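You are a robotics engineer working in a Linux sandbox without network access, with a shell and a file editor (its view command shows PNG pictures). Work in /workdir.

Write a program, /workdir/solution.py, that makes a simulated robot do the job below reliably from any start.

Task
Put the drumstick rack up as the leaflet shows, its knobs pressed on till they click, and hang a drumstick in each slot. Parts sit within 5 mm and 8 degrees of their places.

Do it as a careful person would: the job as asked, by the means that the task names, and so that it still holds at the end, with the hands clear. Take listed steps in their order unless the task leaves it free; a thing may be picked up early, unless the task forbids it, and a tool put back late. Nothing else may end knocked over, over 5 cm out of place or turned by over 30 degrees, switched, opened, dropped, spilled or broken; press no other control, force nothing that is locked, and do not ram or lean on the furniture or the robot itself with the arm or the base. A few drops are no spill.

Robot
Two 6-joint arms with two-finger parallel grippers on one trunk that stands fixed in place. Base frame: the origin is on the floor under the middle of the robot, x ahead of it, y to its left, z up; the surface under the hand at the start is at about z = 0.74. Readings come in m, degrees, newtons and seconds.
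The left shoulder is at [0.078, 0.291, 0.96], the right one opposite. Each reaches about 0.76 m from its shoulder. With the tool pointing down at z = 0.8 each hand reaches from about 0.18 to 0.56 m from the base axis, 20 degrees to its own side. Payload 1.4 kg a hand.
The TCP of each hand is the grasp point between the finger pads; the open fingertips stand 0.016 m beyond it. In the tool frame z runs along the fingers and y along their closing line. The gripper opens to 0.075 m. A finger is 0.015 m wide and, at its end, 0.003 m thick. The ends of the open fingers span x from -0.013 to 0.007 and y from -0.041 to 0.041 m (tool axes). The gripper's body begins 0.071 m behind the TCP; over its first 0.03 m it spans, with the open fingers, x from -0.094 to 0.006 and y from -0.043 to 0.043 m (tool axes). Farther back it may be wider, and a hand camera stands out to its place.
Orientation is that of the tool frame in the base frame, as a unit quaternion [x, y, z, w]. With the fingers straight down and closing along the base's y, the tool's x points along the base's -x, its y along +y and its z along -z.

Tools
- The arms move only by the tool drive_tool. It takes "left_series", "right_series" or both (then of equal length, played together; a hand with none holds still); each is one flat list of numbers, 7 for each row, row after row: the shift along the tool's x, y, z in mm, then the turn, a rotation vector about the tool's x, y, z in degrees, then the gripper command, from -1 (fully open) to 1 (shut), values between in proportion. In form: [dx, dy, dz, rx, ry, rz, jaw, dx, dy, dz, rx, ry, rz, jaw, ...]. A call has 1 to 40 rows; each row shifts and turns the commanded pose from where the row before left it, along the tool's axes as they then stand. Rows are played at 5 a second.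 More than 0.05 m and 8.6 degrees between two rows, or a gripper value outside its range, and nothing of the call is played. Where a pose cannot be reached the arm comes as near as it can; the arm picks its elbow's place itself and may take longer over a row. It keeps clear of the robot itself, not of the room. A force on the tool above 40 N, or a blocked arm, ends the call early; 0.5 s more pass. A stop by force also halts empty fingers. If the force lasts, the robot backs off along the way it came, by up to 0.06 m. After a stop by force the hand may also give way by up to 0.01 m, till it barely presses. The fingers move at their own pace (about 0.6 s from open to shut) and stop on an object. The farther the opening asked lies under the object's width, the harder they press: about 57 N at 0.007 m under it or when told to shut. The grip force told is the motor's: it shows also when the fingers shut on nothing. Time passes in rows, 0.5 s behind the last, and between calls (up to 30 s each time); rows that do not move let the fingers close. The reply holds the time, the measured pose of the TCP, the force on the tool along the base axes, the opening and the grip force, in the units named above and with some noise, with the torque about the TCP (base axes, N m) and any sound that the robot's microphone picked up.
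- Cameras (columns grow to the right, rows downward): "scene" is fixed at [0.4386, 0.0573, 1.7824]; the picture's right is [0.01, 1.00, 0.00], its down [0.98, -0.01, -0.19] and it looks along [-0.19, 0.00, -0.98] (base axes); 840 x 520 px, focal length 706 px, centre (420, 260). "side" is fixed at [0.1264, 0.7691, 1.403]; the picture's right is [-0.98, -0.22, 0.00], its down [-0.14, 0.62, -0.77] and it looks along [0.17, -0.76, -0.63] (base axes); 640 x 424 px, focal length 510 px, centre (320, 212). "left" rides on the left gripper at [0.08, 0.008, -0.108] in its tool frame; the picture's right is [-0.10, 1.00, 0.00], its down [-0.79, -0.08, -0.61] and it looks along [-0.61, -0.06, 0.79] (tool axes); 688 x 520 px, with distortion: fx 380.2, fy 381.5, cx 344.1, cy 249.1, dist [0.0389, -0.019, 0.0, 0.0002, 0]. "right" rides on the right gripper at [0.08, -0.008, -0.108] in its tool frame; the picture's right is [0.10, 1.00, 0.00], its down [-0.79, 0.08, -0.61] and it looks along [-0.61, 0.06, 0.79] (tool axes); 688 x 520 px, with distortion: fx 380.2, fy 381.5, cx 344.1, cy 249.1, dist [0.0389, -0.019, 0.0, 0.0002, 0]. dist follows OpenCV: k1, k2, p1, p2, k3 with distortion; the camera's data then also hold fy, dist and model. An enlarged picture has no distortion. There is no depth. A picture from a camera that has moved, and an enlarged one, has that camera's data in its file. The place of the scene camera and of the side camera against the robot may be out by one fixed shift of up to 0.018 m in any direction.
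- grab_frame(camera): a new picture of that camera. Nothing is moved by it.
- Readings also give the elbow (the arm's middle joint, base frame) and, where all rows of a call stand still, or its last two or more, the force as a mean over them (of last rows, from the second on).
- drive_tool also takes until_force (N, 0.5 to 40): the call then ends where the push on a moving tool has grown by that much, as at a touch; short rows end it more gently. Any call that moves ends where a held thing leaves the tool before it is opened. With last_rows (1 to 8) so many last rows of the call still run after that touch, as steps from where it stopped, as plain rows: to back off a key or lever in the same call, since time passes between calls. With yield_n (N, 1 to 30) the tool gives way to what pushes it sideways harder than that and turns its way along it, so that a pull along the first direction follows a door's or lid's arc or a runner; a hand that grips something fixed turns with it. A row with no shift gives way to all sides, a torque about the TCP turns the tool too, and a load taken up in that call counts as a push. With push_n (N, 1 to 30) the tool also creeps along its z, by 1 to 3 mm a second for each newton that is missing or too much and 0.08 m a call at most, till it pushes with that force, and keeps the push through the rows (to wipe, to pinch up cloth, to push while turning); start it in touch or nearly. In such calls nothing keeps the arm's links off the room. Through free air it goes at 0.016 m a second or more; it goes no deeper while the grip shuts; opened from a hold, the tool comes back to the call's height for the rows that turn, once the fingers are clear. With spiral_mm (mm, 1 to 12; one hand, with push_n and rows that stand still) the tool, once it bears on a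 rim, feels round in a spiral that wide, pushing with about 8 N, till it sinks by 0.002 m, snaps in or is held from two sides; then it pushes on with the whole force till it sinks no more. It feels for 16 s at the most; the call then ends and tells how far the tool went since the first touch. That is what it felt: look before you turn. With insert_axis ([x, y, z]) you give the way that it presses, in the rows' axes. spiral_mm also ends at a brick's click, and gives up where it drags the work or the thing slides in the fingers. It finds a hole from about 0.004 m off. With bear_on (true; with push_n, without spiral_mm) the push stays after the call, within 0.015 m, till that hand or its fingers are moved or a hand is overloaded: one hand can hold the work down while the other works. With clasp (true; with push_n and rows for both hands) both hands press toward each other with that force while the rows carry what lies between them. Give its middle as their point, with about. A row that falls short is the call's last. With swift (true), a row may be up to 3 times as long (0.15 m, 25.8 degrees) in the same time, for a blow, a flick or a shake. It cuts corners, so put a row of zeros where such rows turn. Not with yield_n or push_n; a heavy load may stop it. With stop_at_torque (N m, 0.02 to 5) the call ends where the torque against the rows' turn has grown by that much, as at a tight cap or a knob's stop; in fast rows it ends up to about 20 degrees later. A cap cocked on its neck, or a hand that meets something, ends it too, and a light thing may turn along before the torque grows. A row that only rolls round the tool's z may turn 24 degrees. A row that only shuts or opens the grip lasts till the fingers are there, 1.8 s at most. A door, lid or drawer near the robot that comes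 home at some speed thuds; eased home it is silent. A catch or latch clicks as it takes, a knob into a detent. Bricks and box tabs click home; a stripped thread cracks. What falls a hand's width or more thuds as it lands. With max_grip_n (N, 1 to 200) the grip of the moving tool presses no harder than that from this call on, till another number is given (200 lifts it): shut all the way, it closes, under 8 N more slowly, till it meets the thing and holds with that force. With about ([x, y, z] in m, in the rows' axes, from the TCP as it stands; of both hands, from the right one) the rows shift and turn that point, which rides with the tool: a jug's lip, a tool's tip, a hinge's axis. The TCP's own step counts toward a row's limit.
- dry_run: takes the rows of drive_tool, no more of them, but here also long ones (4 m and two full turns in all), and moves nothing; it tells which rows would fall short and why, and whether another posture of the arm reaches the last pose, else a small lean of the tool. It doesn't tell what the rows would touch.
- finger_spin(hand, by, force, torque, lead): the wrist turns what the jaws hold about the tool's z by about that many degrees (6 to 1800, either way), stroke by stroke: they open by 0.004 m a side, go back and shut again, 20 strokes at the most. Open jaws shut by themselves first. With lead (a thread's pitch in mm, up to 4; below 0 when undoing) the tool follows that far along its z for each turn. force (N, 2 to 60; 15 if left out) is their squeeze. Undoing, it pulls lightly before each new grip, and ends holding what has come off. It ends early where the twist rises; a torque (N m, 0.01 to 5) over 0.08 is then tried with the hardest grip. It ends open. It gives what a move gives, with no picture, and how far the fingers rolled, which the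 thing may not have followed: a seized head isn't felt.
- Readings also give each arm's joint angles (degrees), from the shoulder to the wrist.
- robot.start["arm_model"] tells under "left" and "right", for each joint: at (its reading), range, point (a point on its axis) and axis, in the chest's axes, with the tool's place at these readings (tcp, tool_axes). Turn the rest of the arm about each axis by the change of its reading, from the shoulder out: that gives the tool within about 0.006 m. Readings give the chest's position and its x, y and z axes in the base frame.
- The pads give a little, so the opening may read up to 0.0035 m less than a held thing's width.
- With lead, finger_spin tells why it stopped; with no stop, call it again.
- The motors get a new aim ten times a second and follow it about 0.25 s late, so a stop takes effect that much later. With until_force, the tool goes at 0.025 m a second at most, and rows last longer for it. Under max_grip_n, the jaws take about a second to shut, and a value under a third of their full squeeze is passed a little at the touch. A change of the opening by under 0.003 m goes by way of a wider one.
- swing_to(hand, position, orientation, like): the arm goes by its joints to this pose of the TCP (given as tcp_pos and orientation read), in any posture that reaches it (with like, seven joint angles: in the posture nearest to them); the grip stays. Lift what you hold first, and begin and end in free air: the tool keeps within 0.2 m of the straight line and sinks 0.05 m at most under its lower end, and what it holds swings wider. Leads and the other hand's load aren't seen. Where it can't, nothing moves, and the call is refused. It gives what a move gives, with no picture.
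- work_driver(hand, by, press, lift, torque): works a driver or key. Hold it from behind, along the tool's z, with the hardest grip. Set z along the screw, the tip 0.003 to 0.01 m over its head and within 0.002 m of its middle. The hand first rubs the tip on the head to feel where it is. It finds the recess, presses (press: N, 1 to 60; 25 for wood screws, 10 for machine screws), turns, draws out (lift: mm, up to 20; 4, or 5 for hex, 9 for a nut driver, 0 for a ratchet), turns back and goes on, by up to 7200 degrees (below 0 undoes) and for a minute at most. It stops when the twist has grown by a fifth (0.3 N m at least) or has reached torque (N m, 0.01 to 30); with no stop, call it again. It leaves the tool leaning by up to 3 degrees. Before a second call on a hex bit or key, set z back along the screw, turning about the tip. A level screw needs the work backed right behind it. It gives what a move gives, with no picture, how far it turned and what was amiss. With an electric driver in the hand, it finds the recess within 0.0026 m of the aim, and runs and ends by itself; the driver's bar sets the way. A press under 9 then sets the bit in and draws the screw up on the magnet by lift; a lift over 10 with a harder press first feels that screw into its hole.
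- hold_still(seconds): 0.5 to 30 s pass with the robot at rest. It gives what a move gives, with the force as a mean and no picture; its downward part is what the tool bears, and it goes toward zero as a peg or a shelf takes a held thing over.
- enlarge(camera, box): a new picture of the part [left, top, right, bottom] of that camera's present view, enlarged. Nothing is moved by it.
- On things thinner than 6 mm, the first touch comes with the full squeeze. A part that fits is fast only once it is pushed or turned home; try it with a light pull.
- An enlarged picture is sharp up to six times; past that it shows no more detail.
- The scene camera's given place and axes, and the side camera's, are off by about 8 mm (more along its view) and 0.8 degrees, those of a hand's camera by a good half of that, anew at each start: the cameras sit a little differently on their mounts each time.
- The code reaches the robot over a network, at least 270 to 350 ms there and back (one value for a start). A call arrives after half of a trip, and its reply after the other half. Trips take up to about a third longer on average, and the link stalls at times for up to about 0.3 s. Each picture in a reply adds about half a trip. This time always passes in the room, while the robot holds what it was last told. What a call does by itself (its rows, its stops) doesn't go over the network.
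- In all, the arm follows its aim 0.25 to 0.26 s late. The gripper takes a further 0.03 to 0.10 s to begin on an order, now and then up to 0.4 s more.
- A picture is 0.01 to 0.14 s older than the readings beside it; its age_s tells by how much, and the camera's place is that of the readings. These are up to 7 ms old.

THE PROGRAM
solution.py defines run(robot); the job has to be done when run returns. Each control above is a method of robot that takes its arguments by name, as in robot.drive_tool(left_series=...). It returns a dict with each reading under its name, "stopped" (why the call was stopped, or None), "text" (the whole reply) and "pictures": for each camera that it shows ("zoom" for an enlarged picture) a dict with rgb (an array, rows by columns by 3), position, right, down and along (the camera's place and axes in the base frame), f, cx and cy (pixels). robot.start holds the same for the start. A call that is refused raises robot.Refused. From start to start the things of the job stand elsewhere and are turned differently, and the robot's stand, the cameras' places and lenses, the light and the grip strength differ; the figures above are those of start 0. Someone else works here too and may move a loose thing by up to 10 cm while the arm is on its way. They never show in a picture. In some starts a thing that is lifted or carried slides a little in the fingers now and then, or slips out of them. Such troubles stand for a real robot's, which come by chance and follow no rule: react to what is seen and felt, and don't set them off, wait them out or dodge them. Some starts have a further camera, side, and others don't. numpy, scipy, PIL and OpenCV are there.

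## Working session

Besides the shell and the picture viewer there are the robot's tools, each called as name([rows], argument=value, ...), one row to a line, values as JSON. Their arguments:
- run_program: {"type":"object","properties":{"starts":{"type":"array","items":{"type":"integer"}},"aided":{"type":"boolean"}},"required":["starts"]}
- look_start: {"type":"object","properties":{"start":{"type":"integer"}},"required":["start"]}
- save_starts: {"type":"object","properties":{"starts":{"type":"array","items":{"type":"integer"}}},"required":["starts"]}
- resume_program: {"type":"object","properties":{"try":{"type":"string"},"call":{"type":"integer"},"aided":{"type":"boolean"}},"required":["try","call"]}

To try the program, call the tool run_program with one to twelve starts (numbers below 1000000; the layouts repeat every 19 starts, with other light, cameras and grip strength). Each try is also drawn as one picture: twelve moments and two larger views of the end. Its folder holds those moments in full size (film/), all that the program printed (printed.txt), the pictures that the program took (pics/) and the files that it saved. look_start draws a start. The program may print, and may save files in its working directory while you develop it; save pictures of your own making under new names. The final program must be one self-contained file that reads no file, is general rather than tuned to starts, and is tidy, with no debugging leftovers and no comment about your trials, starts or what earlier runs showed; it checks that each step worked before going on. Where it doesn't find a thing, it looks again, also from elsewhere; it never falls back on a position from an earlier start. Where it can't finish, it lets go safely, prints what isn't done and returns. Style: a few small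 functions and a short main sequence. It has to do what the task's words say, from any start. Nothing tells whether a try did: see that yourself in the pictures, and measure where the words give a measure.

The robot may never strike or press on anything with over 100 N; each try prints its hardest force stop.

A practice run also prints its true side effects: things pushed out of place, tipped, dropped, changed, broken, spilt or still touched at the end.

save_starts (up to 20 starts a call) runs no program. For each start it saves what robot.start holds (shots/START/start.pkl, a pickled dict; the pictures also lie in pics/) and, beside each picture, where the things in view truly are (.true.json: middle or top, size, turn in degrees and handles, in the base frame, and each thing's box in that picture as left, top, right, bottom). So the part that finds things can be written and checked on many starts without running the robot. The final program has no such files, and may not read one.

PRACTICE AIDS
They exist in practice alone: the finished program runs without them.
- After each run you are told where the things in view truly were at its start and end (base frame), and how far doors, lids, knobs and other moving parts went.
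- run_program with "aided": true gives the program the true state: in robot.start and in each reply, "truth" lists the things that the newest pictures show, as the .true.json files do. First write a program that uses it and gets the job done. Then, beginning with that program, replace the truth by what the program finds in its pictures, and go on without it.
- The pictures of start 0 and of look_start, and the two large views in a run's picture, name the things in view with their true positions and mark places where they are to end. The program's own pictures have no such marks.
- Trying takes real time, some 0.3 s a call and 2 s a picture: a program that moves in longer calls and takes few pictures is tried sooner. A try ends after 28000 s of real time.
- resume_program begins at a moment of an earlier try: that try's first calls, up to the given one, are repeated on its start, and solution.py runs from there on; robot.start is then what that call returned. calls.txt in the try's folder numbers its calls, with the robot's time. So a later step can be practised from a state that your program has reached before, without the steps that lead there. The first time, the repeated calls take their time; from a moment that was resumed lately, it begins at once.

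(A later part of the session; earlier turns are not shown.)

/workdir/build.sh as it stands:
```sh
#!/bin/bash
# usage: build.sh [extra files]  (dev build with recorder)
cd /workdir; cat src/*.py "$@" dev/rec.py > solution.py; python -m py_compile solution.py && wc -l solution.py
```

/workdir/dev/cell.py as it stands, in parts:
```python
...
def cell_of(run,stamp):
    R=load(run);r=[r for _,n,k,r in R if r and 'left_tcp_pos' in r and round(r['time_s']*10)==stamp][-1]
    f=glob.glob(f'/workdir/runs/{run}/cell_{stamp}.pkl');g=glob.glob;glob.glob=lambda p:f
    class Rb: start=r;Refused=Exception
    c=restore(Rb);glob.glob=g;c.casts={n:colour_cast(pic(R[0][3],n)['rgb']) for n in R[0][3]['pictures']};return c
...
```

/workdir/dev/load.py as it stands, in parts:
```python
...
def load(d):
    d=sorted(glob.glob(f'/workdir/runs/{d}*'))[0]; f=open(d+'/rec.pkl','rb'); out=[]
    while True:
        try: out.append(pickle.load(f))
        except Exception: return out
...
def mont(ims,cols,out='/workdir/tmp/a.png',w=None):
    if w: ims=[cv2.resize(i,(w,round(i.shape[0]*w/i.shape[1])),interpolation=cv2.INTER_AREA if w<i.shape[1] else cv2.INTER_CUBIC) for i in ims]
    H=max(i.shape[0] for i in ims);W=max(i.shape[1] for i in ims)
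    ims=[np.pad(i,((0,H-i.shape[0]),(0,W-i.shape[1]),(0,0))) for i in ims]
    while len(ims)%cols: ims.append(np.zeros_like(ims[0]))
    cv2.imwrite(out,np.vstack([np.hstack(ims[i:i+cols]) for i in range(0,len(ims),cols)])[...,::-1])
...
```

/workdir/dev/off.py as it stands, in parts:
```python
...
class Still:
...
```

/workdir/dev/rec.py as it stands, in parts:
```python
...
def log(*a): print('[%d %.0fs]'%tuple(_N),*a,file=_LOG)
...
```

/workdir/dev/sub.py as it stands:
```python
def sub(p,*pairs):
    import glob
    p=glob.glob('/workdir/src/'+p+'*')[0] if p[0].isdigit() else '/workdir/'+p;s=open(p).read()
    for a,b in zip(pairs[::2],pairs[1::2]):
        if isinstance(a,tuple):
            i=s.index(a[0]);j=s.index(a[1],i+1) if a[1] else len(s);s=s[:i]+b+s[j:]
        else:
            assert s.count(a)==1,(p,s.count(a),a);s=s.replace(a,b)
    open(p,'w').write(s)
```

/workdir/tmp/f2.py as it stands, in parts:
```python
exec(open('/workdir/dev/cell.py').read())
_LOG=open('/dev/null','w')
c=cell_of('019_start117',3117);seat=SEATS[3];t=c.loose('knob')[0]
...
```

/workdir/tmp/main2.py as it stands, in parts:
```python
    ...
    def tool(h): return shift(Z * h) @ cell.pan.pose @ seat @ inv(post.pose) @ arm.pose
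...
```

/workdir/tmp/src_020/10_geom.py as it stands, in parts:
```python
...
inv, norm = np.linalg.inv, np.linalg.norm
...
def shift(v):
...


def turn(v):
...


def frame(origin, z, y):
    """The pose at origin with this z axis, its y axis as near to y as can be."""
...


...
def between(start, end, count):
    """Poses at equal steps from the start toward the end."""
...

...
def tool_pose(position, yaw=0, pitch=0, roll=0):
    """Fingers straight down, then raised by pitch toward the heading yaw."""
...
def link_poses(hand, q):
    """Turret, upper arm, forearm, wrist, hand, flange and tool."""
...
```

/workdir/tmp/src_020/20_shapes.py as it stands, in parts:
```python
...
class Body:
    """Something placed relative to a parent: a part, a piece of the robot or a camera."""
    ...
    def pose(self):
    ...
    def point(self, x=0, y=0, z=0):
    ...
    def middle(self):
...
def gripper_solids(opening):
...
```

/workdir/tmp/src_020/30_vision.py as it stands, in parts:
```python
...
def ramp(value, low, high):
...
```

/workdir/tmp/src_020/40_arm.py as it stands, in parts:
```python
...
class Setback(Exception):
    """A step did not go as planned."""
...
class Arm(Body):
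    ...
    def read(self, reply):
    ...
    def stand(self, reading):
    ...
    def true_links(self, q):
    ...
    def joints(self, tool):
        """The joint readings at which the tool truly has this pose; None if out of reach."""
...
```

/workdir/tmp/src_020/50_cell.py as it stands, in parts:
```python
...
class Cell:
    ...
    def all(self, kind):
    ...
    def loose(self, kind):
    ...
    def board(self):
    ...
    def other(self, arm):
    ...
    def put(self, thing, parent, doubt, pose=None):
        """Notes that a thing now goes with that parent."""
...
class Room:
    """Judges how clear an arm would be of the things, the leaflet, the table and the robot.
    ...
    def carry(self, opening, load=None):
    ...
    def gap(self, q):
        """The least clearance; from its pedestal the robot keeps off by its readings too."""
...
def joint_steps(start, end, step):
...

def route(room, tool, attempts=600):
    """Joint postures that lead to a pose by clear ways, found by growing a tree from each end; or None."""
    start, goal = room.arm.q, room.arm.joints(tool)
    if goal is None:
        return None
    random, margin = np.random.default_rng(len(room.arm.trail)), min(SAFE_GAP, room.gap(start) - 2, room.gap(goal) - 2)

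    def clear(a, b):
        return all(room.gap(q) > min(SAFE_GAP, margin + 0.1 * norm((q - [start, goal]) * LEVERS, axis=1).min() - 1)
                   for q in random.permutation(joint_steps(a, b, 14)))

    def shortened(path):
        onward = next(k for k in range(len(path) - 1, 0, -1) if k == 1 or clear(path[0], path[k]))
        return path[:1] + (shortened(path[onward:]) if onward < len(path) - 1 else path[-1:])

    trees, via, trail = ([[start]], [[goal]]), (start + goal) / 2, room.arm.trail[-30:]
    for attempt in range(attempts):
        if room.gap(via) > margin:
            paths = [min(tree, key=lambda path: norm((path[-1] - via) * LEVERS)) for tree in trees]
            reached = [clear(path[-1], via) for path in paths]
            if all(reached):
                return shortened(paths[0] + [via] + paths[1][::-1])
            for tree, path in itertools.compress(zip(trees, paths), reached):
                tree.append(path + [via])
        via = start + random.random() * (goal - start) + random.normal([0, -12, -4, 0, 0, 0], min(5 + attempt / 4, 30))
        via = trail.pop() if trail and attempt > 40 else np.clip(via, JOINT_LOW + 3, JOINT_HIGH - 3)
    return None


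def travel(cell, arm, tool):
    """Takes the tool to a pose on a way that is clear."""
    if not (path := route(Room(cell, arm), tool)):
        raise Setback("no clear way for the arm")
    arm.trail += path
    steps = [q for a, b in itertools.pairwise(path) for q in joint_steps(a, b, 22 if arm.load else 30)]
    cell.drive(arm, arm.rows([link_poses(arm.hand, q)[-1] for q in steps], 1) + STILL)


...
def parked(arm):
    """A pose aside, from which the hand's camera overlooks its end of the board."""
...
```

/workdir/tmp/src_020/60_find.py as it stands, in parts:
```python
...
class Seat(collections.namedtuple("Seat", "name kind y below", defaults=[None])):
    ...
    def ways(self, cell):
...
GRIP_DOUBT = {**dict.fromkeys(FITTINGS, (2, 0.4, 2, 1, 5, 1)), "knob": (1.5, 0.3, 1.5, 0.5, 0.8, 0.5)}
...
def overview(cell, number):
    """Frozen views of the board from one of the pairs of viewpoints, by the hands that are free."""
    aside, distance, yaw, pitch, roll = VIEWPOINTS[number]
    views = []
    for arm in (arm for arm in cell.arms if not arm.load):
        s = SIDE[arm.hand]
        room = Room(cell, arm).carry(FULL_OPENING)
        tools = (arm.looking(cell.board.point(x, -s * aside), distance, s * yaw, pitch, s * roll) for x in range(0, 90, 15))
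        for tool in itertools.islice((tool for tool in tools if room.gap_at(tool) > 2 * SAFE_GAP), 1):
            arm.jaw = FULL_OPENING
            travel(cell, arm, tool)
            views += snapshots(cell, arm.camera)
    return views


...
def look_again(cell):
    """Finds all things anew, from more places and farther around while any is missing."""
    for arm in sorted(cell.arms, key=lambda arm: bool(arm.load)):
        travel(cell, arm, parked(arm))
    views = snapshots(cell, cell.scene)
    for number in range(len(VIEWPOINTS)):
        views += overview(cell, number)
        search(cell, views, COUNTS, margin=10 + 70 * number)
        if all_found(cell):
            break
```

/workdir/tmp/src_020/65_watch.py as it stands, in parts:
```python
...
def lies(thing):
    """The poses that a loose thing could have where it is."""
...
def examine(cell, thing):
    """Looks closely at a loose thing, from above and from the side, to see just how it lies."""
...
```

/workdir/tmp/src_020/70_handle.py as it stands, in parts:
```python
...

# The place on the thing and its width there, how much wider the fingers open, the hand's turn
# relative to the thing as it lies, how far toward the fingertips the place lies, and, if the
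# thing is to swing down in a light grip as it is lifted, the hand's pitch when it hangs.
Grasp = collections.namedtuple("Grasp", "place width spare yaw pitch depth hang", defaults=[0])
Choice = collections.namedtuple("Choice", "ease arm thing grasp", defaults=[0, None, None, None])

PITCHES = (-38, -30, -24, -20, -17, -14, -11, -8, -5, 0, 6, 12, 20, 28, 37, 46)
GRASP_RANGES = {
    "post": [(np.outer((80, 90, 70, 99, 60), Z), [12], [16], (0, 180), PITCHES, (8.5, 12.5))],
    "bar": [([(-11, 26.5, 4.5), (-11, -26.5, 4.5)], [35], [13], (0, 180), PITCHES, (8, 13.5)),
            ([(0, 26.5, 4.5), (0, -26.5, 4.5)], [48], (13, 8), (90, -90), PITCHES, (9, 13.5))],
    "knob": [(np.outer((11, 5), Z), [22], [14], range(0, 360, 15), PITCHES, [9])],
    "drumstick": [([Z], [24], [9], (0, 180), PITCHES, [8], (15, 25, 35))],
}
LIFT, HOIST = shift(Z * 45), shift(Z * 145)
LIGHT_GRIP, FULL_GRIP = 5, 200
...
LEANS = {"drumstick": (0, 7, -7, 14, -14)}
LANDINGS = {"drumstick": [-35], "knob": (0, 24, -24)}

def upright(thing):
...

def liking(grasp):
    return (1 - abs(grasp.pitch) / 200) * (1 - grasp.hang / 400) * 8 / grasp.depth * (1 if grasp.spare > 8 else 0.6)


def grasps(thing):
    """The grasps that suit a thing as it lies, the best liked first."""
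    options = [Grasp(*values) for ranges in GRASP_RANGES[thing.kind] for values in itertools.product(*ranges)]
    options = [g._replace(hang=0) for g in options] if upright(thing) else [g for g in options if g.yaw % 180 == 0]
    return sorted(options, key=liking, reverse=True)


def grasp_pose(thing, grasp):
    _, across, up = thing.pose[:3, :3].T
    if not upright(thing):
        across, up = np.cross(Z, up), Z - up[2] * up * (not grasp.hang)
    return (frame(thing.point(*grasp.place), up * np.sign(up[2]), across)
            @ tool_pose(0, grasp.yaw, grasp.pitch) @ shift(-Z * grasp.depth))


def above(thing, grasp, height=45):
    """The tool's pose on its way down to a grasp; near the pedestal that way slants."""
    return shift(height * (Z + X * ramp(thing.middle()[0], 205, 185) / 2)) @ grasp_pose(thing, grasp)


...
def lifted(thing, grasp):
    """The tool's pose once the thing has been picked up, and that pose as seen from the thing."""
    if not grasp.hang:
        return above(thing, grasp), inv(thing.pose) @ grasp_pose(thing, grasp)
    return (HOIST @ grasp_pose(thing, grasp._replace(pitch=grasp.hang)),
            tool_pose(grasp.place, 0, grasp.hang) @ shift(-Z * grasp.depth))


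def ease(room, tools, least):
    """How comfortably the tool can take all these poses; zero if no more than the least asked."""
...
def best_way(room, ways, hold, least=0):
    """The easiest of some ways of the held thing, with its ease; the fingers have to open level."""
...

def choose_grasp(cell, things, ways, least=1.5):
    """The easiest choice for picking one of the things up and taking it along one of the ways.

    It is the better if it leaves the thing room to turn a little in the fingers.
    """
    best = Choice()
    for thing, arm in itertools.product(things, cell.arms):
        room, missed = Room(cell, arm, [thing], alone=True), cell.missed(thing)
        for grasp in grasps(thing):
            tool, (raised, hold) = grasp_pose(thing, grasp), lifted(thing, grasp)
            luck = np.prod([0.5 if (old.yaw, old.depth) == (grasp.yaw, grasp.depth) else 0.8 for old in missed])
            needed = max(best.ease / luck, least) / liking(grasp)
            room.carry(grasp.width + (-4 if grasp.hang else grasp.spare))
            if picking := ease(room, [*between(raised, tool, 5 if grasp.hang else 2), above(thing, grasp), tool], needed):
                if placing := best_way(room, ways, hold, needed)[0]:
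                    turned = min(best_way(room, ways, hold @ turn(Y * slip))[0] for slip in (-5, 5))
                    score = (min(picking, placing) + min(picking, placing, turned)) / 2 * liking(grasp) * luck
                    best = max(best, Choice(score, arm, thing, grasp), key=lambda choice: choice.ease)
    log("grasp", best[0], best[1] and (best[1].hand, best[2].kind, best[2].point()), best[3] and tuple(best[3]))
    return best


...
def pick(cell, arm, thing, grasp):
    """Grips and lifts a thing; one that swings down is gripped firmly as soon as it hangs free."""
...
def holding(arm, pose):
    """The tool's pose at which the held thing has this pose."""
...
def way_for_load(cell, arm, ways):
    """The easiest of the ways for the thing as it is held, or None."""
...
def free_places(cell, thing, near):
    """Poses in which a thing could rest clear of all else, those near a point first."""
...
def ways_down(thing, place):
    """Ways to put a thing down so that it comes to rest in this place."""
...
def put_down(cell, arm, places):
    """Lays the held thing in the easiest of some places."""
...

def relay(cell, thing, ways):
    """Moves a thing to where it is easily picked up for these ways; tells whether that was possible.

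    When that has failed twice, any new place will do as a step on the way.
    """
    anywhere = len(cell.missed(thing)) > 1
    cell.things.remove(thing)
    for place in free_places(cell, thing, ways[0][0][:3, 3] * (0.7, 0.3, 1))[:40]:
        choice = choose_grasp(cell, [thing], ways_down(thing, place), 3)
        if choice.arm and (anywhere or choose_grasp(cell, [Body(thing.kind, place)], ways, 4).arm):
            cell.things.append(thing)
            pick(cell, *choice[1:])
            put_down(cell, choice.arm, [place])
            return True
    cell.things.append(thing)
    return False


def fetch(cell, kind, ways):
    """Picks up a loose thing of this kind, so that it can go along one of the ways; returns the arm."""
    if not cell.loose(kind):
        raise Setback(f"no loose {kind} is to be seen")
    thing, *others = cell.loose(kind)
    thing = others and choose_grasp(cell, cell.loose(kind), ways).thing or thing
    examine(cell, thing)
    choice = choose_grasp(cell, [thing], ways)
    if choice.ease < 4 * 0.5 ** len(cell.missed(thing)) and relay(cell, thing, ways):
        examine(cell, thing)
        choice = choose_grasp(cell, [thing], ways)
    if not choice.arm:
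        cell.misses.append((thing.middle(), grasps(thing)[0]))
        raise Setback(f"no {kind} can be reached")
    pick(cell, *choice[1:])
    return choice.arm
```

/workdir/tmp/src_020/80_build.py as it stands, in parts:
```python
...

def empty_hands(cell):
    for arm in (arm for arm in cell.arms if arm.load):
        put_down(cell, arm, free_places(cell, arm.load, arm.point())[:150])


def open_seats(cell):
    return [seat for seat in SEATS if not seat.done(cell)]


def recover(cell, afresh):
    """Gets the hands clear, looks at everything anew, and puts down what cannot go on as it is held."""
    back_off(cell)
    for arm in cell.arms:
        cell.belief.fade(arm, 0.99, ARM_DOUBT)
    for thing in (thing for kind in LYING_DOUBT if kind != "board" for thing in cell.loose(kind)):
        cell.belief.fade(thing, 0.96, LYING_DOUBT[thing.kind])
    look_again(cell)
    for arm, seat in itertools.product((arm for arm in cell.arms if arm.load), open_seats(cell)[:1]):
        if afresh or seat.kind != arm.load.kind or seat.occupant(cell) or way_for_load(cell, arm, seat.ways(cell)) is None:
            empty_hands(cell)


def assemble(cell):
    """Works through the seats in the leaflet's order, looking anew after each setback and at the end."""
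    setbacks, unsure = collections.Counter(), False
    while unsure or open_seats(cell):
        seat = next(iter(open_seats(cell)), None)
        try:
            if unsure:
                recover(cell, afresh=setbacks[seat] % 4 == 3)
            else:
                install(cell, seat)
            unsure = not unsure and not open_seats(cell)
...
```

View /workdir/tmp/a.png

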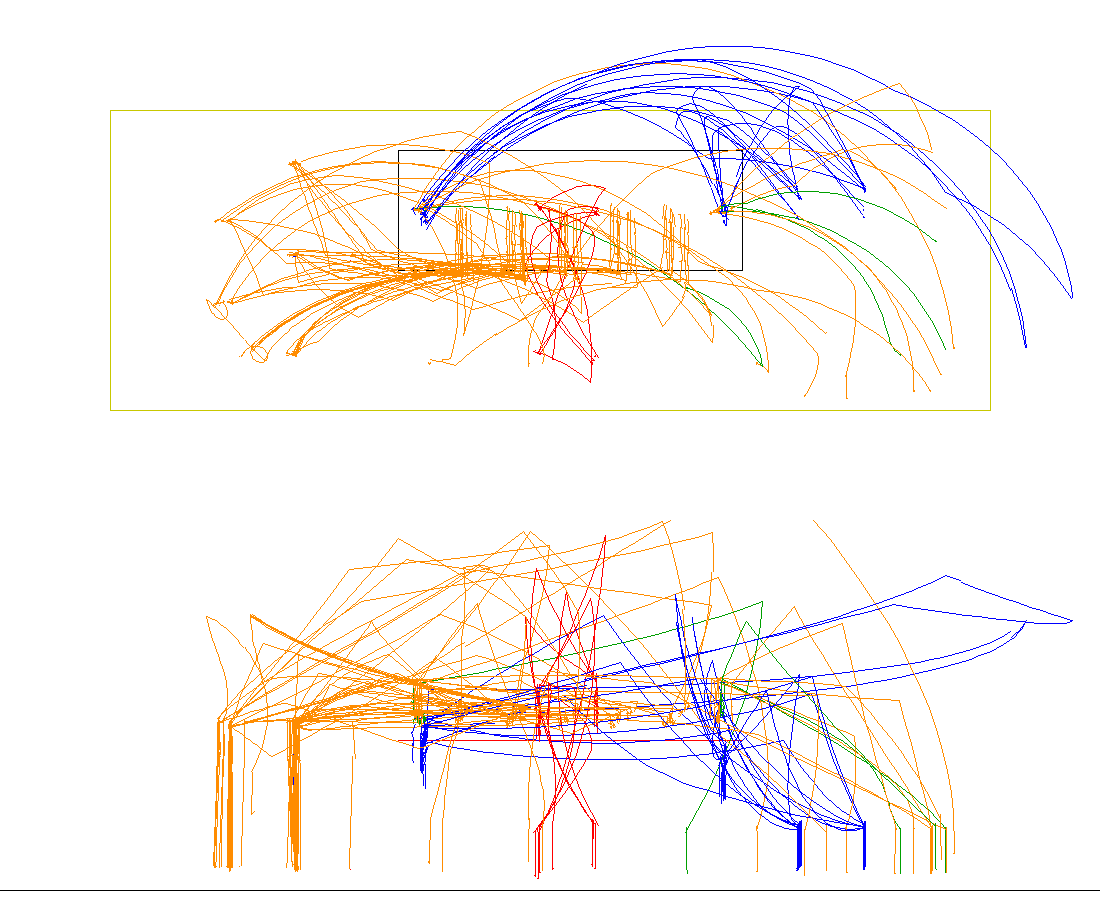

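```bash
cd /workdir && python - <<'E'
import sys;sys.path.insert(0,'dev')
from load import *
import pickle
ims=[]
for s in range(19):
    st=pickle.load(open(f'shots/{s}/start.pkl','rb'));p=st['pictures']['scene']
    u,v=np.meshgrid(np.linspace(.7,-.6,320),np.linspace(.85,.1,185));X=np.dstack([v,u,0*u+.75]);d=X-p['position'];z=d@p['along']
    ims.append(cv2.remap(cv2.GaussianBlur(np.ascontiguousarray(p['rgb']),(0,0),1),(p['cx']+p['f']*(d@p['right'])/z).astype('f4'),(p['cy']+p['f']*(d@p['down'])/z).astype('f4'),1))
mont(ims,4)
E
cat dev/mock.py | head -70; ls dev tmp/*.py
```

```text
# kinematic mock robot with a crude renderer: python dev/mock.py LAYOUT... ; env DROP=n,n (grasp numbers that get dropped), MOVE=n
import os;os.environ['OMP_NUM_THREADS']=os.environ['OPENBLAS_NUM_THREADS']='1'
exec(open('/workdir/dev/off.py').read());cv2.setNumThreads(1)
COL={'yellow':(200,170,50),'steel':(165,165,170),'chrome':(165,165,170),'red':(190,60,60),'black':(35,35,35),'bore':(40,40,40),'slate':(60,60,64),'skin':(205,150,125),None:(45,45,48)}
class Mock:
    class Refused(Exception): pass
    def __init__(s,i):
        import json
        s.rng=np.random.default_rng(i);s.s0=pickle.load(open(f'/workdir/shots/{i}/start.pkl','rb'));s.t=0;s.grasps=0
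        s.drop=[int(x) for x in os.environ.get('DROP','').split(',') if x]
        th={}
        for c in ('scene','side','left','right'):
            for t in json.load(open(f'/workdir/shots/{i}/pics/000_{c}.true.json'))['things']: th[t['name'],tuple(t['centre'])]=t
        b=np.array([t['centre'] for t in th.values() if 'board' in t['name']][0])*1000;b[2]=754
        s.things=[Body('board',shift(b)),Body('pan',shift(b+[50,-20,0])),Body('tray',shift(b+[0,290,0])),Body('bar',shift(b+[-95,-20,8]))]+[Body('post',frame(b+[-30,y,16],X,Y)) for y in(-250,-315)]
        K=[np.array(t['centre'])*1000-10*Z for t in th.values() if 'knob' in t['name']]+[b+[-100,-390,0]]
        s.things+=[Body('knob',shift(k)) for k in K[:2]]
        s.things+=[Body('drumstick',shift(b+[x,y,0])@turn(Z*a)@RESTS['drumstick'][0][0]) for x,y,a in((-97,309,-87),(-46,271,86),(2,309,-88),(44,271,95),(98,309,-92))]
        s.arms={h:Arm(h,s.s0) for h in SIDE}
        for a in s.arms.values():
            a.step(a.state,s.rng.normal(0,.8,30)*ARM_DOUBT);a.camera.state=nudged(a.told_mount,s.rng.normal(0,1,6)*[3,3,3,.3,.3,.3])
        s.scene=Body('scene',nudged(told_pose(s.s0['pictures']['scene']),s.rng.normal(0,1,6)*[9,9,9,.5,.5,.5]))
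        s.start={**s.reply(),'pictures':{c:s.shot(c) for c in('scene','left','right')}}
    def reply(s,**k):
        r={'stopped':None,'text':'','time_s':s.t}
        for h,a in s.arms.items(): r.update({h+'_tcp_pos':a.reading[:3,3]/1000,h+'_orientation':Rotation.from_matrix(a.reading[:3,:3]).as_quat(),h+'_opening':a.opening/1000,h+'_wrist_force':[0,0,0],h+'_grip_force':0})
        return {**r,**k}
    def shot(s,c,box=None):
        s.t+=1.2;p={k:v for k,v in s.s0['pictures'][c].items() if k not in('dist','fy')};H,W=p['rgb'].shape[:2]
        if c in s.arms: T=s.arms[c].reading@s.arms[c].told_mount;p.update(position=T[:3,3]/1000,down=T[:3,1],along=T[:3,2])
        if box: k=W/(box[2]-box[0]);p.update(f=p['f']*k,cx=(p['cx']-box[0])*k,cy=(p['cy']-box[1])*k)
        v=View(p,s.arms[c].camera if c in s.arms else s.scene);im=np.full((2*H,2*W,3),205,'u1');F=[];Ci=inv(v.camera.pose)
        def add(P,col,z=None):
            L=apply(Ci,P)
            if L[:,2].max()<25: return
            if L[:,2].min()<25:
                Q=[]
                for a,b in zip(L,np.roll(L,-1,0)):
                    if a[2]>=25: Q.append(a)
                    if (a[2]>=25)!=(b[2]>=25): Q.append(a+(b-a)*(25-a[2])/(b[2]-a[2]))
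                L=np.array(Q)
            F.append((z or L[:,2].mean(),np.int32(np.clip(((v.centre+v.f*L[:,:2]/L[:,2:])*2+.5),-3e4,3e4)*16),col))
        for n,b in enumerate(s.things+[Body('pedestal')]+[x for a in s.arms.values() for x in(a,*a.links)]):
            T=b.pose;eye=apply(inv(T),v.camera.point())
            for so in b.solids:
                fr=so.facing(eye)>0;flat=not so.hides and so.colour!='bore'
                for P in apply(T,so.quads[fr[1:-1]]): add(P,tuple(c*(.75 if b.kind in('pan','post') else .9) for c in COL[so.colour]),1e5-n if flat else None)
                for P in apply(T,so.a[[0,-1]][fr[[0,-1],0]]): add(P,COL[so.colour],1e5-n if flat else apply(Ci,P)[:,2].mean()-5 if so.colour=='bore' else None)
        for z,P,col in sorted(F,key=lambda f:-f[0]): cv2.fillPoly(im,[P],col,8,4)
        p['rgb']=cv2.resize(im,(W,H),interpolation=cv2.INTER_AREA);return p
    def grab_frame(s,camera): return {'pictures':{camera:s.shot(camera)}}
    def enlarge(s,camera,box): return {'pictures':{'zoom':s.shot(camera,box)}}
    def rest(s,t):
        H={'post':4,'bar':144,'knob':153,'drumstick':159}
        for k,y in [(e.kind,e.y+(e.below.y if e.below else 0)) for e in SEATS]:
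            p=s.things[1].point(0,y,H[k])
            if k==t.kind and norm(t.point()-p)<14: t.state=frame(p,Z,t.pose[:3,1])
    def fall(s,t):
        rests=RESTS[t.kind];p=t.middle();p[2]=754;b=s.things[0].point();t.parent=None
        for k in range(300):
            t.state=shift(p+np.r_[s.rng.normal(0,20+k/2,2),0])@turn(Z*s.rng.uniform(-180,180)*(.08 if t.kind=='bar' else 1))@rests[s.rng.integers(len(rests))][0]
            t.state=shift(Z*(754-t.cloud()[:,2].min()))@t.state
            if cloud_tree([o for o in s.things if o is not t]).query(t.cloud())[0].min()>8 and (abs(t.cloud()-b)[:,:2]<[150,440]).all(): break
        log('MOCK fell',t.kind,t.point()-b,t.axis)
    def drive_tool(s,**k):
        out={}
        for h,a in s.arms.items():
            if h+'_series' not in k: continue
            R=np.reshape(k[h+'_series'],(-1,7));assert 0<len(R)<=40 and norm(R[:,:3],axis=1).max()<50 and norm(R[:,3:6],axis=1).max()<8.6 and abs(R[:,6]).max()<=1
            s.t+=.8+.2*len(R);o=s.arms['left' if h=='right' else 'right'];tree=cloud_tree([t for t in s.things if t is not a.load]+[o,*o.links]);worst=99
tmp/di.py
tmp/ds2.py
tmp/dump.py
tmp/e.py
tmp/e1.py
tmp/err.py
tmp/errs.py
tmp/errs2.py
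tmp/exp.py
tmp/f1.py
tmp/f2.py
tmp/feas.py
tmp/fing.py
tmp/fix.py
tmp/gf.py
tmp/hy.py
tmp/hy2.py
tmp/k1.py
tmp/k2.py
tmp/kin0.py
tmp/last.py
tmp/loc.py
tmp/loc2.py
tmp/main1.py
tmp/main2.py
tmp/main3.py
tmp/main4.py
tmp/mkprobe.py
tmp/mont.py
tmp/p.py
tmp/paths.py
tmp/ped.py
tmp/plan.py
tmp/probe2.py
tmp/probe3.py
tmp/pv.py
tmp/q.py
tmp/q2.py
tmp/q3.py
tmp/s1.py
tmp/s2.py
tmp/sl.py
tmp/sol012.py
tmp/surv.py
tmp/surv2.py
tmp/t.py
tmp/t1.py
tmp/tab.py
tmp/vp.py
tmp/wb.py
tmp/x1.py

dev:
bench.py
calls.py
cell.py
drop.py
ds.py
ideal.py
kin.py
lg.sh
load.py
looks.py
mock.py
off.py
rec.py
replay.py
shapefit.py
sub.py
why.py
```

View /workdir/tmp/a.png

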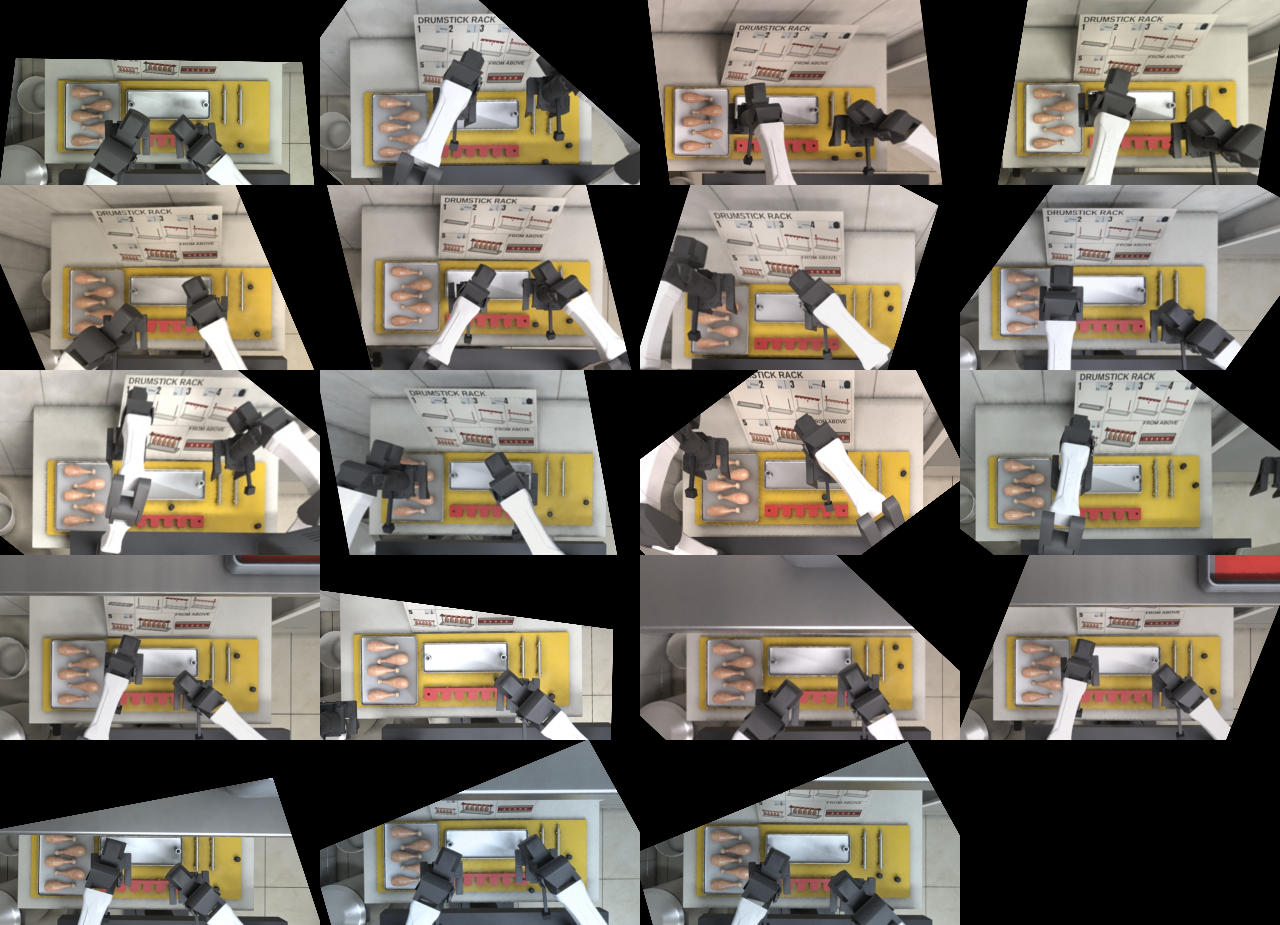

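```bash
cd /workdir && cat dev/replay.py; df -h . | tail -1; cat > tmp/e1.py <<'E'
exec(open('/workdir/dev/sub.py').read())
sub('50','def route(room, tool, attempts=600):',
'''def arches(room, tool):
    """Nearly straight ways for a load, as postures between their ends; low ones over the board's middle first."""
    poses, shares = between(room.arm.pose, tool, 10)[1:], np.sin(np.arange(1, 10) * np.pi / 10) ** 0.7
    inward = -(room.to_board @ poses[4])[0, 3] * ramp(norm(tool[:3, 3] - room.arm.point()), 60, 200)
    bulges = itertools.product(range(-100, 51, 25), (0, 40, -40), range(0, 101, 20))
    for bulge in sorted(bulges, key=lambda bulge: np.abs(bulge - inward * X) @ (0.6, 0.7, 1)):
        yield [room.arm.joints(shift(share * np.array(bulge)) @ pose) for share, pose in zip(shares, poses)]


def route(room, tool, attempts=600):''',
'''    trees, via, trail =''','''    for path in arches(room, tool) if room.arm.load else ():
        if all(room.gap(q) > margin for q in path) and all(map(clear, [start, *path], [*path, goal])):
            log("arch", [room.arm.true_links(q)[-1][:3, 3].round() for q in (start, path[4], goal)])
            return [start, *path, goal]
    trees, via, trail =''')
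sub('60','''    for arm in sorted(cell.arms, key=lambda arm: bool(arm.load)):
        travel(cell, arm, parked(arm))
    views = snapshots''','''    for arm in (arm for arm in cell.arms if not arm.load):
        travel(cell, arm, parked(arm))
    views = snapshots''')
E
python tmp/e1.py && ./build.sh && cat > tmp/arch.py <<'E'
# offline: carry paths for every saved cell of a run
exec(open('/workdir/dev/cell.py').read())
_LOG=open('/dev/null','w')
for run_ in sys.argv[1:]:
  for f in sorted(glob.glob(f'/workdir/runs/{run_}/cell_*.pkl'),key=lambda f:int(f.split('_')[-1][:-4])):
    c=cell_of(run_,int(f.split('_')[-1][:-4]));seat=open_seats(c)[0]
    if c.loads or not c.loose(seat.kind): continue
    _,a,t,g=choose_grasp(c,c.loose(seat.kind),seat.ways(c))
    if not a: print(seat.name,'none');continue
    o=c.other(a);o.stand(parked(o));raised,hold=lifted(t,g)
    a.opening=g.width;a.solids=gripper_solids(round(a.opening));a.stand(link_poses(a.hand,a.joints(raised))[-1]);a.load=t;a.grasp=g
    c.put(a.grip,a,GRIP_DOUBT[t.kind],a.pose);c.put(t,a.grip,np.zeros(6),a.pose@inv(hold))
    way=way_for_load(c,a,seat.ways(c));t0=time.time();p=route(Room(c,a),holding(a,way)[0]);P=np.array([a.true_links(q)[-1][:3,3] for q in p])-c.board.point()
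    print(seat.name[:12],len(p),'rows',sum(len(joint_steps(x,y,22)) for x,y in itertools.pairwise(p)),'was',len(joint_steps(p[0],p[-1],22)),P[[0,len(P)//2,-1]].round().astype(int).tolist(),'%.1fs'%(time.time()-t0),flush=True)
E
ls runs | grep 019 | tr '\n' ' '; (D=0 python tmp/arch.py 019_start117 > tmp/o0.txt 2>&1 & D=1 python tmp/arch.py 020_start139 > tmp/o1.txt 2>&1; wait); cat tmp/o0.txt tmp/o1.txt
```

```text
# replays a recorded try through the present build, whatever the arguments: python dev/replay.py RUN [last call]
exec(open('/workdir/dev/off.py').read())
class Done(BaseException): pass
class Replay:
    class Refused(Exception): pass
    def __init__(s,d,last=10**9):
        s.R=[r for r in load(d) if r[3] is not None];s.k=1;s.last=last;s.start=s.un(s.R[0][3]);s.prev=s.start
    def un(s,r): return {**r,'pictures':{c:pic(r,c) for c in r['pictures']}}
    def drive_tool(s,**k):
        if s.k>=len(s.R) or s.k>s.last: raise Done
        if s.R[s.k][0]=='drive_tool': s.prev=s.un(s.R[s.k][3]);s.k+=1
        _N[0]=s.k-1;return s.prev
    def grab_frame(s,camera,box=None):
        if camera=='scene' and s.R[s.k-1][2].get('camera')=='scene': return s.un(s.R[s.k-1][3])
        while s.k<len(s.R) and not(s.R[s.k][2].get('camera')==camera and ('box' in s.R[s.k][2])==(box is not None)):
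            if s.R[s.k][0]=='drive_tool':
                s.prev=s.un(s.R[s.k][3])
                for a in CELL[0].arms: a.read(s.prev)
            s.k+=1
        if s.k>=len(s.R) or s.k>s.last: raise Done
        s.k+=1;_N[0]=s.k-1;return s.un(s.R[s.k-1][3])
    enlarge=grab_frame
CELL=[None];_ci=Cell.__init__
def _init(c,r): CELL[0]=c;_ci(c,r)
Cell.__init__=_init
def replay(d,last=10**9):
    os.system('rm -f v*.jpg')
    try: run(Replay(d,last))
    except Done: pass
    return CELL[0]
if __name__=='__main__':
    c=replay(sys.argv[1],*map(int,sys.argv[2:]))
    print([(t.kind[:4],*t.point().round(1).tolist()) for t in c.things])
def resume(d,call,last=10**9):
    """offline: restore the cell saved at that call, and replay the recorded replies from there"""
    r=Replay(d,last);r.start=r.prev=r.un(r.R[call][3]);r.k=call+1;_N[0]=call
    c=CELL[0]=restore(r);c.robot=_Rec(r);return c
def settle(cell,arm,*a):
    r=cell.robot._r
    while r.k<len(r.R) and r.R[r.k][2].get('until_force')==14: cell.drive(arm,STILL,until_force=14)
/dev/vda        252G   11G   71G  13% /
1915 solution.py
019_start100 019_start114 019_start115 019_start116 019_start117 019_start118 019_start120 019_start121 019_start122 019_start124 019_start128 019_start130 left post 11 rows 51 was 31 [[72, -315, 69], [10, -96, 113], [47, 122, 158]] 0.3s
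right post 11 rows 50 was 40 [[62, -250, 69], [30, -214, 109], [47, -177, 149]] 0.3s
bar 11 rows 32 was 23 [[-95, 10, 65], [-73, 10, 136], [49, 10, 207]] 1.3s
left knob 11 rows 54 was 33 [[-76, -278, 63], [-63, -71, 135], [49, 136, 208]] 0.7s
right knob 11 rows 33 was 16 [[112, -379, 64], [6, -274, 156], [50, -169, 208]] 0.3s
drumstick 1  11 rows 37 was 31 [[-44, 321, 169], [-6, 97, 174], [-17, -126, 178]] 0.3s
drumstick 2  11 rows 55 was 43 [[-96, 259, 169], [-32, 93, 174], [-18, -74, 179]] 1.1s
drumstick 3  11 rows 45 was 33 [[3, 259, 169], [-32, 119, 174], [-17, -21, 179]] 1.0s
drumstick 4  11 rows 31 was 20 [[38, 322, 169], [-15, 177, 174], [-17, 32, 180]] 0.3s
drumstick 5  11 rows 38 was 28 [[95, 258, 170], [-11, 171, 175], [-16, 85, 180]] 0.4s
left post 11 rows 45 was 27 [[72, -250, 69], [10, -64, 113], [49, 122, 158]] 0.3s
right post 11 rows 48 was 35 [[43, -316, 68], [20, -246, 99], [47, -177, 130]] 0.5s
right post none
bar 11 rows 29 was 21 [[-95, 11, 65], [-22, 11, 156], [50, 11, 206]] 0.9s
bar 11 rows 27 was 18 [[1, 28, 79], [-30, 17, 143], [38, 7, 206]] 0.5s
left knob 11 rows 71 was 40 [[49, -402, 62], [-26, -139, 134], [49, 124, 206]] 1.1s
right knob 2 rows 37 was 37 [[110, -381, 64], [50, -170, 209], [50, -170, 209]] 1.3s
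drumstick 1  11 rows 42 was 35 [[-42, 322, 170], [-5, 98, 175], [-18, -125, 179]] 0.5s
drumstick 2  11 rows 49 was 43 [[-94, 257, 169], [-30, 92, 175], [-16, -73, 180]] 0.5s
drumstick 3  11 rows 42 was 34 [[5, 257, 170], [-31, 118, 175], [-16, -20, 180]] 0.4s
drumstick 4  11 rows 31 was 23 [[40, 323, 170], [-13, 178, 175], [-16, 33, 180]] 0.3s
drumstick 5  11 rows 39 was 30 [[96, 257, 170], [-10, 171, 175], [-16, 86, 180]] 0.3s
```

```bash
cd /workdir && cat > tmp/e1.py <<'E'
exec(open('/workdir/dev/sub.py').read())
sub('50','joint_steps(a, b, 22 if arm.load else 30)','joint_steps(a, b, 30)')
sub('70',('# The place on the thing','Choice ='),
'''# The place on the thing and its width there, how much wider the fingers open, the hand's turn
# relative to the thing as it lies, and how far toward the fingertips the place lies. Then, if the
# thing is to swing down in a light grip as it is lifted, the hand's pitch when it hangs; and, in
# a tight spot, how far the hand leans about the thing's length and comes in off its middle.
Grasp = collections.namedtuple("Grasp", "place width spare yaw pitch depth hang lean aside", defaults=[0, 0, 0])
''',
'LIFT, HOIST =','''# Any grip at all, good only for getting a thing out into the open.
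ROUGH = (0, 180), (0, 25, -25, 50), (11, 14), [0], (0, 14, -14, 30, -30), (0, 3, -3)
ROUGH_RANGES = {
    "post": [(np.outer((80, 50, 110, 25, 133, 7), Z), [12], [9], *ROUGH), ([Z * 152], [8], [9], *ROUGH)],
    "bar": [([(0, y, 4.5) for y in np.arange(-132.5, 133, 53)], [48], [9], (90, -90), (0, 25, -25), [14], [0], [0], (0, 3, -3))],
    "knob": [([Z * 11], [22], [9], range(0, 360, 20), *ROUGH[1:])],
    "drumstick": [([-Z * z], [width], [13], *ROUGH) for z, width in ((78, 44), (16, 13), (-1, 24))],
}
LIFT, HOIST =''',
('def liking','def above'),
'''def liking(grasp):
    awkward = np.abs([grasp.pitch / 200, grasp.hang / 400, grasp.lean / 120, grasp.aside / 20])
    return np.prod(1 - awkward) * 8 / grasp.depth * (1 if grasp.spare > 8 else 0.6)


def grasps(thing, ranges):
    """The grasps out of these ranges that suit a thing as it lies, the best liked first."""
    options = [Grasp(*values) for entry in ranges[thing.kind] for values in itertools.product(*entry)]
    options = [g._replace(hang=0) for g in options] if upright(thing) else [g for g in options if g.yaw % 180 == 0]
    return sorted(options, key=liking, reverse=True)


def grasp_pose(thing, grasp):
    _, across, up = thing.pose[:3, :3].T
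    if not upright(thing):
        across, up = np.cross(Z, up), Z - up[2] * up * (not grasp.hang)
    return (frame(thing.point(*grasp.place), up * np.sign(up[2]), across) @ turn(X * grasp.lean)
            @ tool_pose(0, grasp.yaw, grasp.pitch) @ shift([0, grasp.aside, -grasp.depth]))


''',
'inv(thing.pose) @ grasp_pose(thing, grasp)\n','inv(thing.pose) @ grasp_pose(thing, grasp._replace(aside=0))\n',
('def choose_grasp','    log("grasp"'),
'''def choose_grasp(cell, things, ways, least=1.5):
    """The easiest choice for picking one of the things up and taking it along one of the ways, if there are any.

    It is the better if it leaves the thing room to turn a little in the fingers.
    """
    best = Choice()
    for thing, arm in itertools.product(things, cell.arms):
        room, missed = Room(cell, arm, [thing], alone=True), cell.missed(thing)
        for grasp in grasps(thing, GRASP_RANGES if ways else ROUGH_RANGES):
            tool, (raised, hold) = grasp_pose(thing, grasp), lifted(thing, grasp)
            luck = np.prod([0.5 if (old.yaw, old.depth) == (grasp.yaw, grasp.depth) else 0.8 for old in missed])
            needed = max(best.ease / luck, least) / liking(grasp)
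            room.carry(grasp.width + (-4 if grasp.hang else grasp.spare))
            score = ease(room, [*between(raised, tool, 5 if grasp.hang else 2), above(thing, grasp), tool], needed)
            if score and ways and (score := min(score, best_way(room, ways, hold, needed)[0])):
                score = (score + min(score, *(best_way(room, ways, hold @ turn(Y * slip))[0] for slip in (-5, 5)))) / 2
            best = max(best, Choice(score * liking(grasp) * luck, arm, thing, grasp), key=lambda choice: choice.ease)
''',
('def fetch',''),
'''def empty_hands(cell):
    for arm in (arm for arm in cell.arms if arm.load):
        put_down(cell, arm, free_places(cell, arm.load, (arm.point() + cell.board.point()) / 2)[:150])


def pull_out(cell, thing):
    """Lifts a thing by any part that can be gripped and lays it in the open; tells whether that was possible."""
    if (choice := choose_grasp(cell, [thing], [], 1.2)).arm:
        pick(cell, *choice[1:])
        empty_hands(cell)
    return bool(choice.arm)


def fetch(cell, kind, ways):
    """Picks up a loose thing of this kind, so that it can go along one of the ways; returns the arm."""
    if not cell.loose(kind):
        raise Setback(f"no loose {kind} is to be seen")
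    thing, *others = cell.loose(kind)
    thing = others and choose_grasp(cell, cell.loose(kind), ways).thing or min(cell.loose(kind), key=lambda t: len(cell.missed(t)))
    for wanted in (4, 0.01, 0):
        examine(cell, thing)
        choice = choose_grasp(cell, [thing], ways)
        if choice.ease >= wanted * 0.5 ** len(cell.missed(thing)):
            break
        if not relay(cell, thing, ways) and (choice.arm or not pull_out(cell, thing)):
            break
    if not choice.arm:
        cell.misses.append((thing.middle(), grasps(thing, GRASP_RANGES)[0]))
        raise Setback(f"no {kind} can be reached")
    pick(cell, *choice[1:])
    return choice.arm
''')
sub('80',('def empty_hands','def open_seats'),'')
E
python tmp/e1.py && ./build.sh && cat > tmp/rough.py <<'E'
exec(open('/workdir/dev/cell.py').read())
for run_ in sys.argv[1:]:
    f=sorted(glob.glob(f'/workdir/runs/{run_}/cell_*.pkl'),key=lambda f:int(f.split('_')[-1][:-4]))[-2]
    c=cell_of(run_,int(f.split('_')[-1][:-4]));seat=open_seats(c)[0];t0=time.time()
    t=c.loose(seat.kind)[0];print(t.middle(),t.axis)
    _,a,t,g=choose_grasp(c,[t],[],1.2);print('%.0fs'%(time.time()-t0))
    if not a: continue
    o=c.other(a);o.stand(parked(o));raised,hold=lifted(t,g)
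    a.opening=g.width;a.solids=gripper_solids(round(a.opening));a.stand(link_poses(a.hand,a.joints(raised))[-1]);a.load=t;a.grasp=g
    c.put(a.grip,a,GRIP_DOUBT[t.kind],a.pose);c.put(t,a.grip,np.zeros(6),a.pose@inv(hold))
    places=free_places(c,t,(a.point()+c.board.point())/2)[:150];print('%.0fs'%(time.time()-t0))
    way=way_for_load(c,a,[w for p in places for w in ways_down(t,p)]);print(way is not None and (way[-1][:3,3],way[-1][:3,2],bool(route(Room(c,a),holding(a,way)[0]))),'%.0fs'%(time.time()-t0),flush=True)
E
(D=0 python tmp/rough.py 020_start134 020_start135 > tmp/o0.txt 2>&1 & D=1 python tmp/rough.py 020_start136 020_start142 > tmp/o1.txt 2>&1; wait); cat tmp/o0.txt tmp/o1.txt
```

```text
1932 solution.py
[0 0s] restored /workdir/runs/020_start134/cell_12236.pkl
[ 262.45 -105.97  761.13] [-0.    1.    0.01]
[0 0s] grasp 7.35340839958105 ('left', 'post', array([ 262.5, -181.5,  760.6])) (array([ 0.,  0., 50.]), 12, 9, 180, 0, 14, 0, 0, 0)
5s
5s
[0 0s] arch [array([ 262., -132.,  820.]), array([ 264., -118.,  820.]), array([ 266., -105.,  820.])]
(array([ 267.29, -154.91,  762.61]), array([0., 1., 0.]), True) 6s
[0 0s] restored /workdir/runs/020_start135/cell_18006.pkl
[384.62 358.87 779.18] [ 0.47 -0.88 -0.04]
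[0 0s] grasp 8.909090909090908 ('left', 'drumstick', array([414.11, 304.06, 776.42])) (array([ -0.,  -0., -78.]), 44, 13, 0, 25, 11, 0, 0, 0)
2s
2s
[0 0s] arch [array([375., 376., 835.]), array([348., 411., 835.]), array([322., 446., 834.])]
(array([376.46, 393.21, 825.31]), array([ 0.61, -0.61,  0.51]), True) 3s
[0 0s] restored /workdir/runs/020_start136/cell_15515.pkl
[385.   238.6  779.07] [ 0.83 -0.55 -0.03]
[0 0s] grasp 7.86969696969697 ('left', 'drumstick', array([436.87, 204.14, 777.5 ])) (array([ -0.,  -0., -78.]), 44, 13, 0, 25, 11, 0, -14, 0)
2s
2s
[0 0s] arch [array([370., 252., 834.]), array([359., 315., 835.]), array([349., 378., 836.])]
(array([401.48, 322.65, 826.97]), array([ 0.61, -0.61,  0.51]), True) 2s
[0 0s] restored /workdir/runs/020_start142/cell_16404.pkl
[226.78 156.12 770.87] [-0.64 -0.75 -0.18]
[0 0s] grasp 10.181818181818182 ('right', 'drumstick', array([186.73, 109.69, 759.88])) (array([ -0.,  -0., -78.]), 44, 13, 180, 0, 11, 0, 0, 0)
2s
2s
[0 0s] arch [array([236., 166., 829.]), array([314., -23., 913.]), array([ 293., -212.,  837.])]
(array([ 295.04, -140.08,  825.01]), array([0.  , 0.86, 0.51]), True) 6s
```

```bash
cd /workdir && cat > tmp/e1.py <<'E'
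exec(open('/workdir/dev/sub.py').read())
sub('70','def grasps(thing, ranges):','def grasps(thing, ranges=GRASP_RANGES):',
'def choose_grasp(cell, things, ways, least=1.5):','def choose_grasp(cell, things, ways, least=1.5, options=()):',
'grasps(thing, GRASP_RANGES if ways else ROUGH_RANGES)','options or grasps(thing)',
'[12], [16], (0, 180)','[12], (16, 8), (0, 180)',
'LANDINGS = {"drumstick": [-35]','LANDINGS = {"drumstick": (0, -35)',
('def relay',''),
'''def plan_relay(cell, thing, ways):
    """A choice for moving a thing, and a place where it is then easily picked up for these ways; or None.

    Failing that, or when it has gone wrong twice, any new place will do as a step on the way.
    """
    places = free_places(cell, thing, ways[0][0][:3, 3] * (0.7, 0.3, 1))[:40]
    usual, rough = (choose_grasp(cell, [thing], [], 1.2, grasps(thing, ranges)) for ranges in (GRASP_RANGES, ROUGH_RANGES))
    kinds = [grasps(thing)] * (usual.ease > 3) + [[rough.grasp]] * bool(rough.arm)
    for anywhere, options, place in itertools.product((len(cell.missed(thing)) > 1, True), kinds, places):
        choice = choose_grasp(cell, [thing], ways_down(thing, place), min(3, 1.2 * len(options)), options)
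        if choice.arm and (anywhere or choose_grasp(cell, [Body(thing.kind, place)], ways, 4).arm):
            return choice, place
    return None


def fetch(cell, kind, ways):
    """Picks up a loose thing of this kind, so that it can go along one of the ways; returns the arm."""
    if not (things := sorted(cell.loose(kind), key=lambda thing: len(cell.missed(thing)))):
        raise Setback(f"no loose {kind} is to be seen")
    thing = things[1:] and choose_grasp(cell, things, ways).thing or things[0]
    examine(cell, thing)
    choice = choose_grasp(cell, [thing], ways)
    if choice.ease < 4 * 0.5 ** len(cell.missed(thing)) and relay(cell, thing, ways):
        examine(cell, thing)
        choice = choose_grasp(cell, [thing], ways)
    if not choice.arm:
        cell.misses.append((thing.middle(), grasps(thing)[0]))
        raise Setback(f"no {kind} can be reached")
    pick(cell, *choice[1:])
    return choice.arm
''',
('def plan_relay','def fetch'),
'''def relay(cell, thing, ways):
    """Moves a thing to where it is easily picked up for these ways; tells whether that was possible.

    When that has failed before, any new place will do as a step on the way.
    """
    places = free_places(cell, thing, ways[0][0][:3, 3] * (0.7, 0.3, 1))[:40]
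    usual, rough = (choose_grasp(cell, [thing], [], 1.2, grasps(thing, r)) for r in (GRASP_RANGES, ROUGH_RANGES))
    manners = [(3, grasps(thing))] * (usual.ease > 3) + [(1.2, [rough.grasp])] * bool(rough.arm)
    emptied = copy.copy(cell)
    emptied.things = [other for other in cell.things if other is not thing]
    for anywhere, manner, place in itertools.product((False, True)[:1 + len(cell.missed(thing))], manners, places):
        choice = choose_grasp(cell, [thing], ways_down(thing, place), *manner)
        if choice.arm and (anywhere or choose_grasp(emptied, [Body(thing.kind, place)], ways, 4).arm):
            pick(cell, *choice[1:])
            put_down(cell, choice.arm, [place])
            return True
    return False


''')
sub('80','def open_seats','''def empty_hands(cell):
    for arm in (arm for arm in cell.arms if arm.load):
        put_down(cell, arm, free_places(cell, arm.load, arm.point())[:150])


def open_seats''')
E
python tmp/e1.py && ./build.sh && cat > tmp/rough.py <<'E'
exec(open('/workdir/dev/cell.py').read())
_LOG=open('/dev/null','w')
pick=lambda c,a,t,g:print(a.hand,tuple(g));put_down=lambda c,a,p:print(p[0][:3,3],p[0][:3,2])
for run_ in sys.argv[1:]:
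    f=sorted(glob.glob(f'/workdir/runs/{run_}/cell_*.pkl'),key=lambda f:int(f.split('_')[-1][:-4]))[-2]
    c=cell_of(run_,int(f.split('_')[-1][:-4]));seat=open_seats(c)[0];t0=time.time()
    t=c.loose(seat.kind)[0];print(t.middle(),t.axis)
    for k in range(2):
        r=relay(c,t,seat.ways(c));print(r,'%.0fs'%(time.time()-t0),flush=True)
        if r: break
        c.misses.append((t.middle(),grasps(t)[0]))
E
(D=0 python tmp/rough.py 020_start134 020_start135 > tmp/o0.txt 2>&1 & D=1 python tmp/rough.py 020_start136 020_start142 > tmp/o1.txt 2>&1; wait); cat tmp/o0.txt tmp/o1.txt
```

```text
1922 solution.py
[ 262.45 -105.97  761.13] [-0.    1.    0.01]
Traceback (most recent call last):
  File "/workdir/tmp/rough.py", line 9, in <module>
    r=relay(c,t,seat.ways(c));print(r,'%.0fs'%(time.time()-t0),flush=True)
  File "/workdir/solution.py", line 1614, in relay
    manners = [(3, grasps(thing))] * (usual.ease > 3) + [(1.2, [rough.grasp])] * bool(rough.arm)
              ~~~~~~~~~~~~~~~~~~~~~^~~~~~~~~~~~~~~~~~
TypeError: can't multiply sequence by non-int of type 'numpy.bool'
[385.   238.6  779.07] [ 0.83 -0.55 -0.03]
left (array([ -0.,  -0., -78.]), 44, 13, 0, 25, 11, 0, -14, 0)
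[398.66 294.47 770.06] [ 1.    0.   -0.07]
True 4s
[226.78 156.12 770.87] [-0.64 -0.75 -0.18]
left (array([ -0.,  -0., -78.]), 44, 13, 180, 0, 11, 0, 0, 0)
[263.78 264.93 768.1 ] [-1.    0.   -0.07]
True 4s
```

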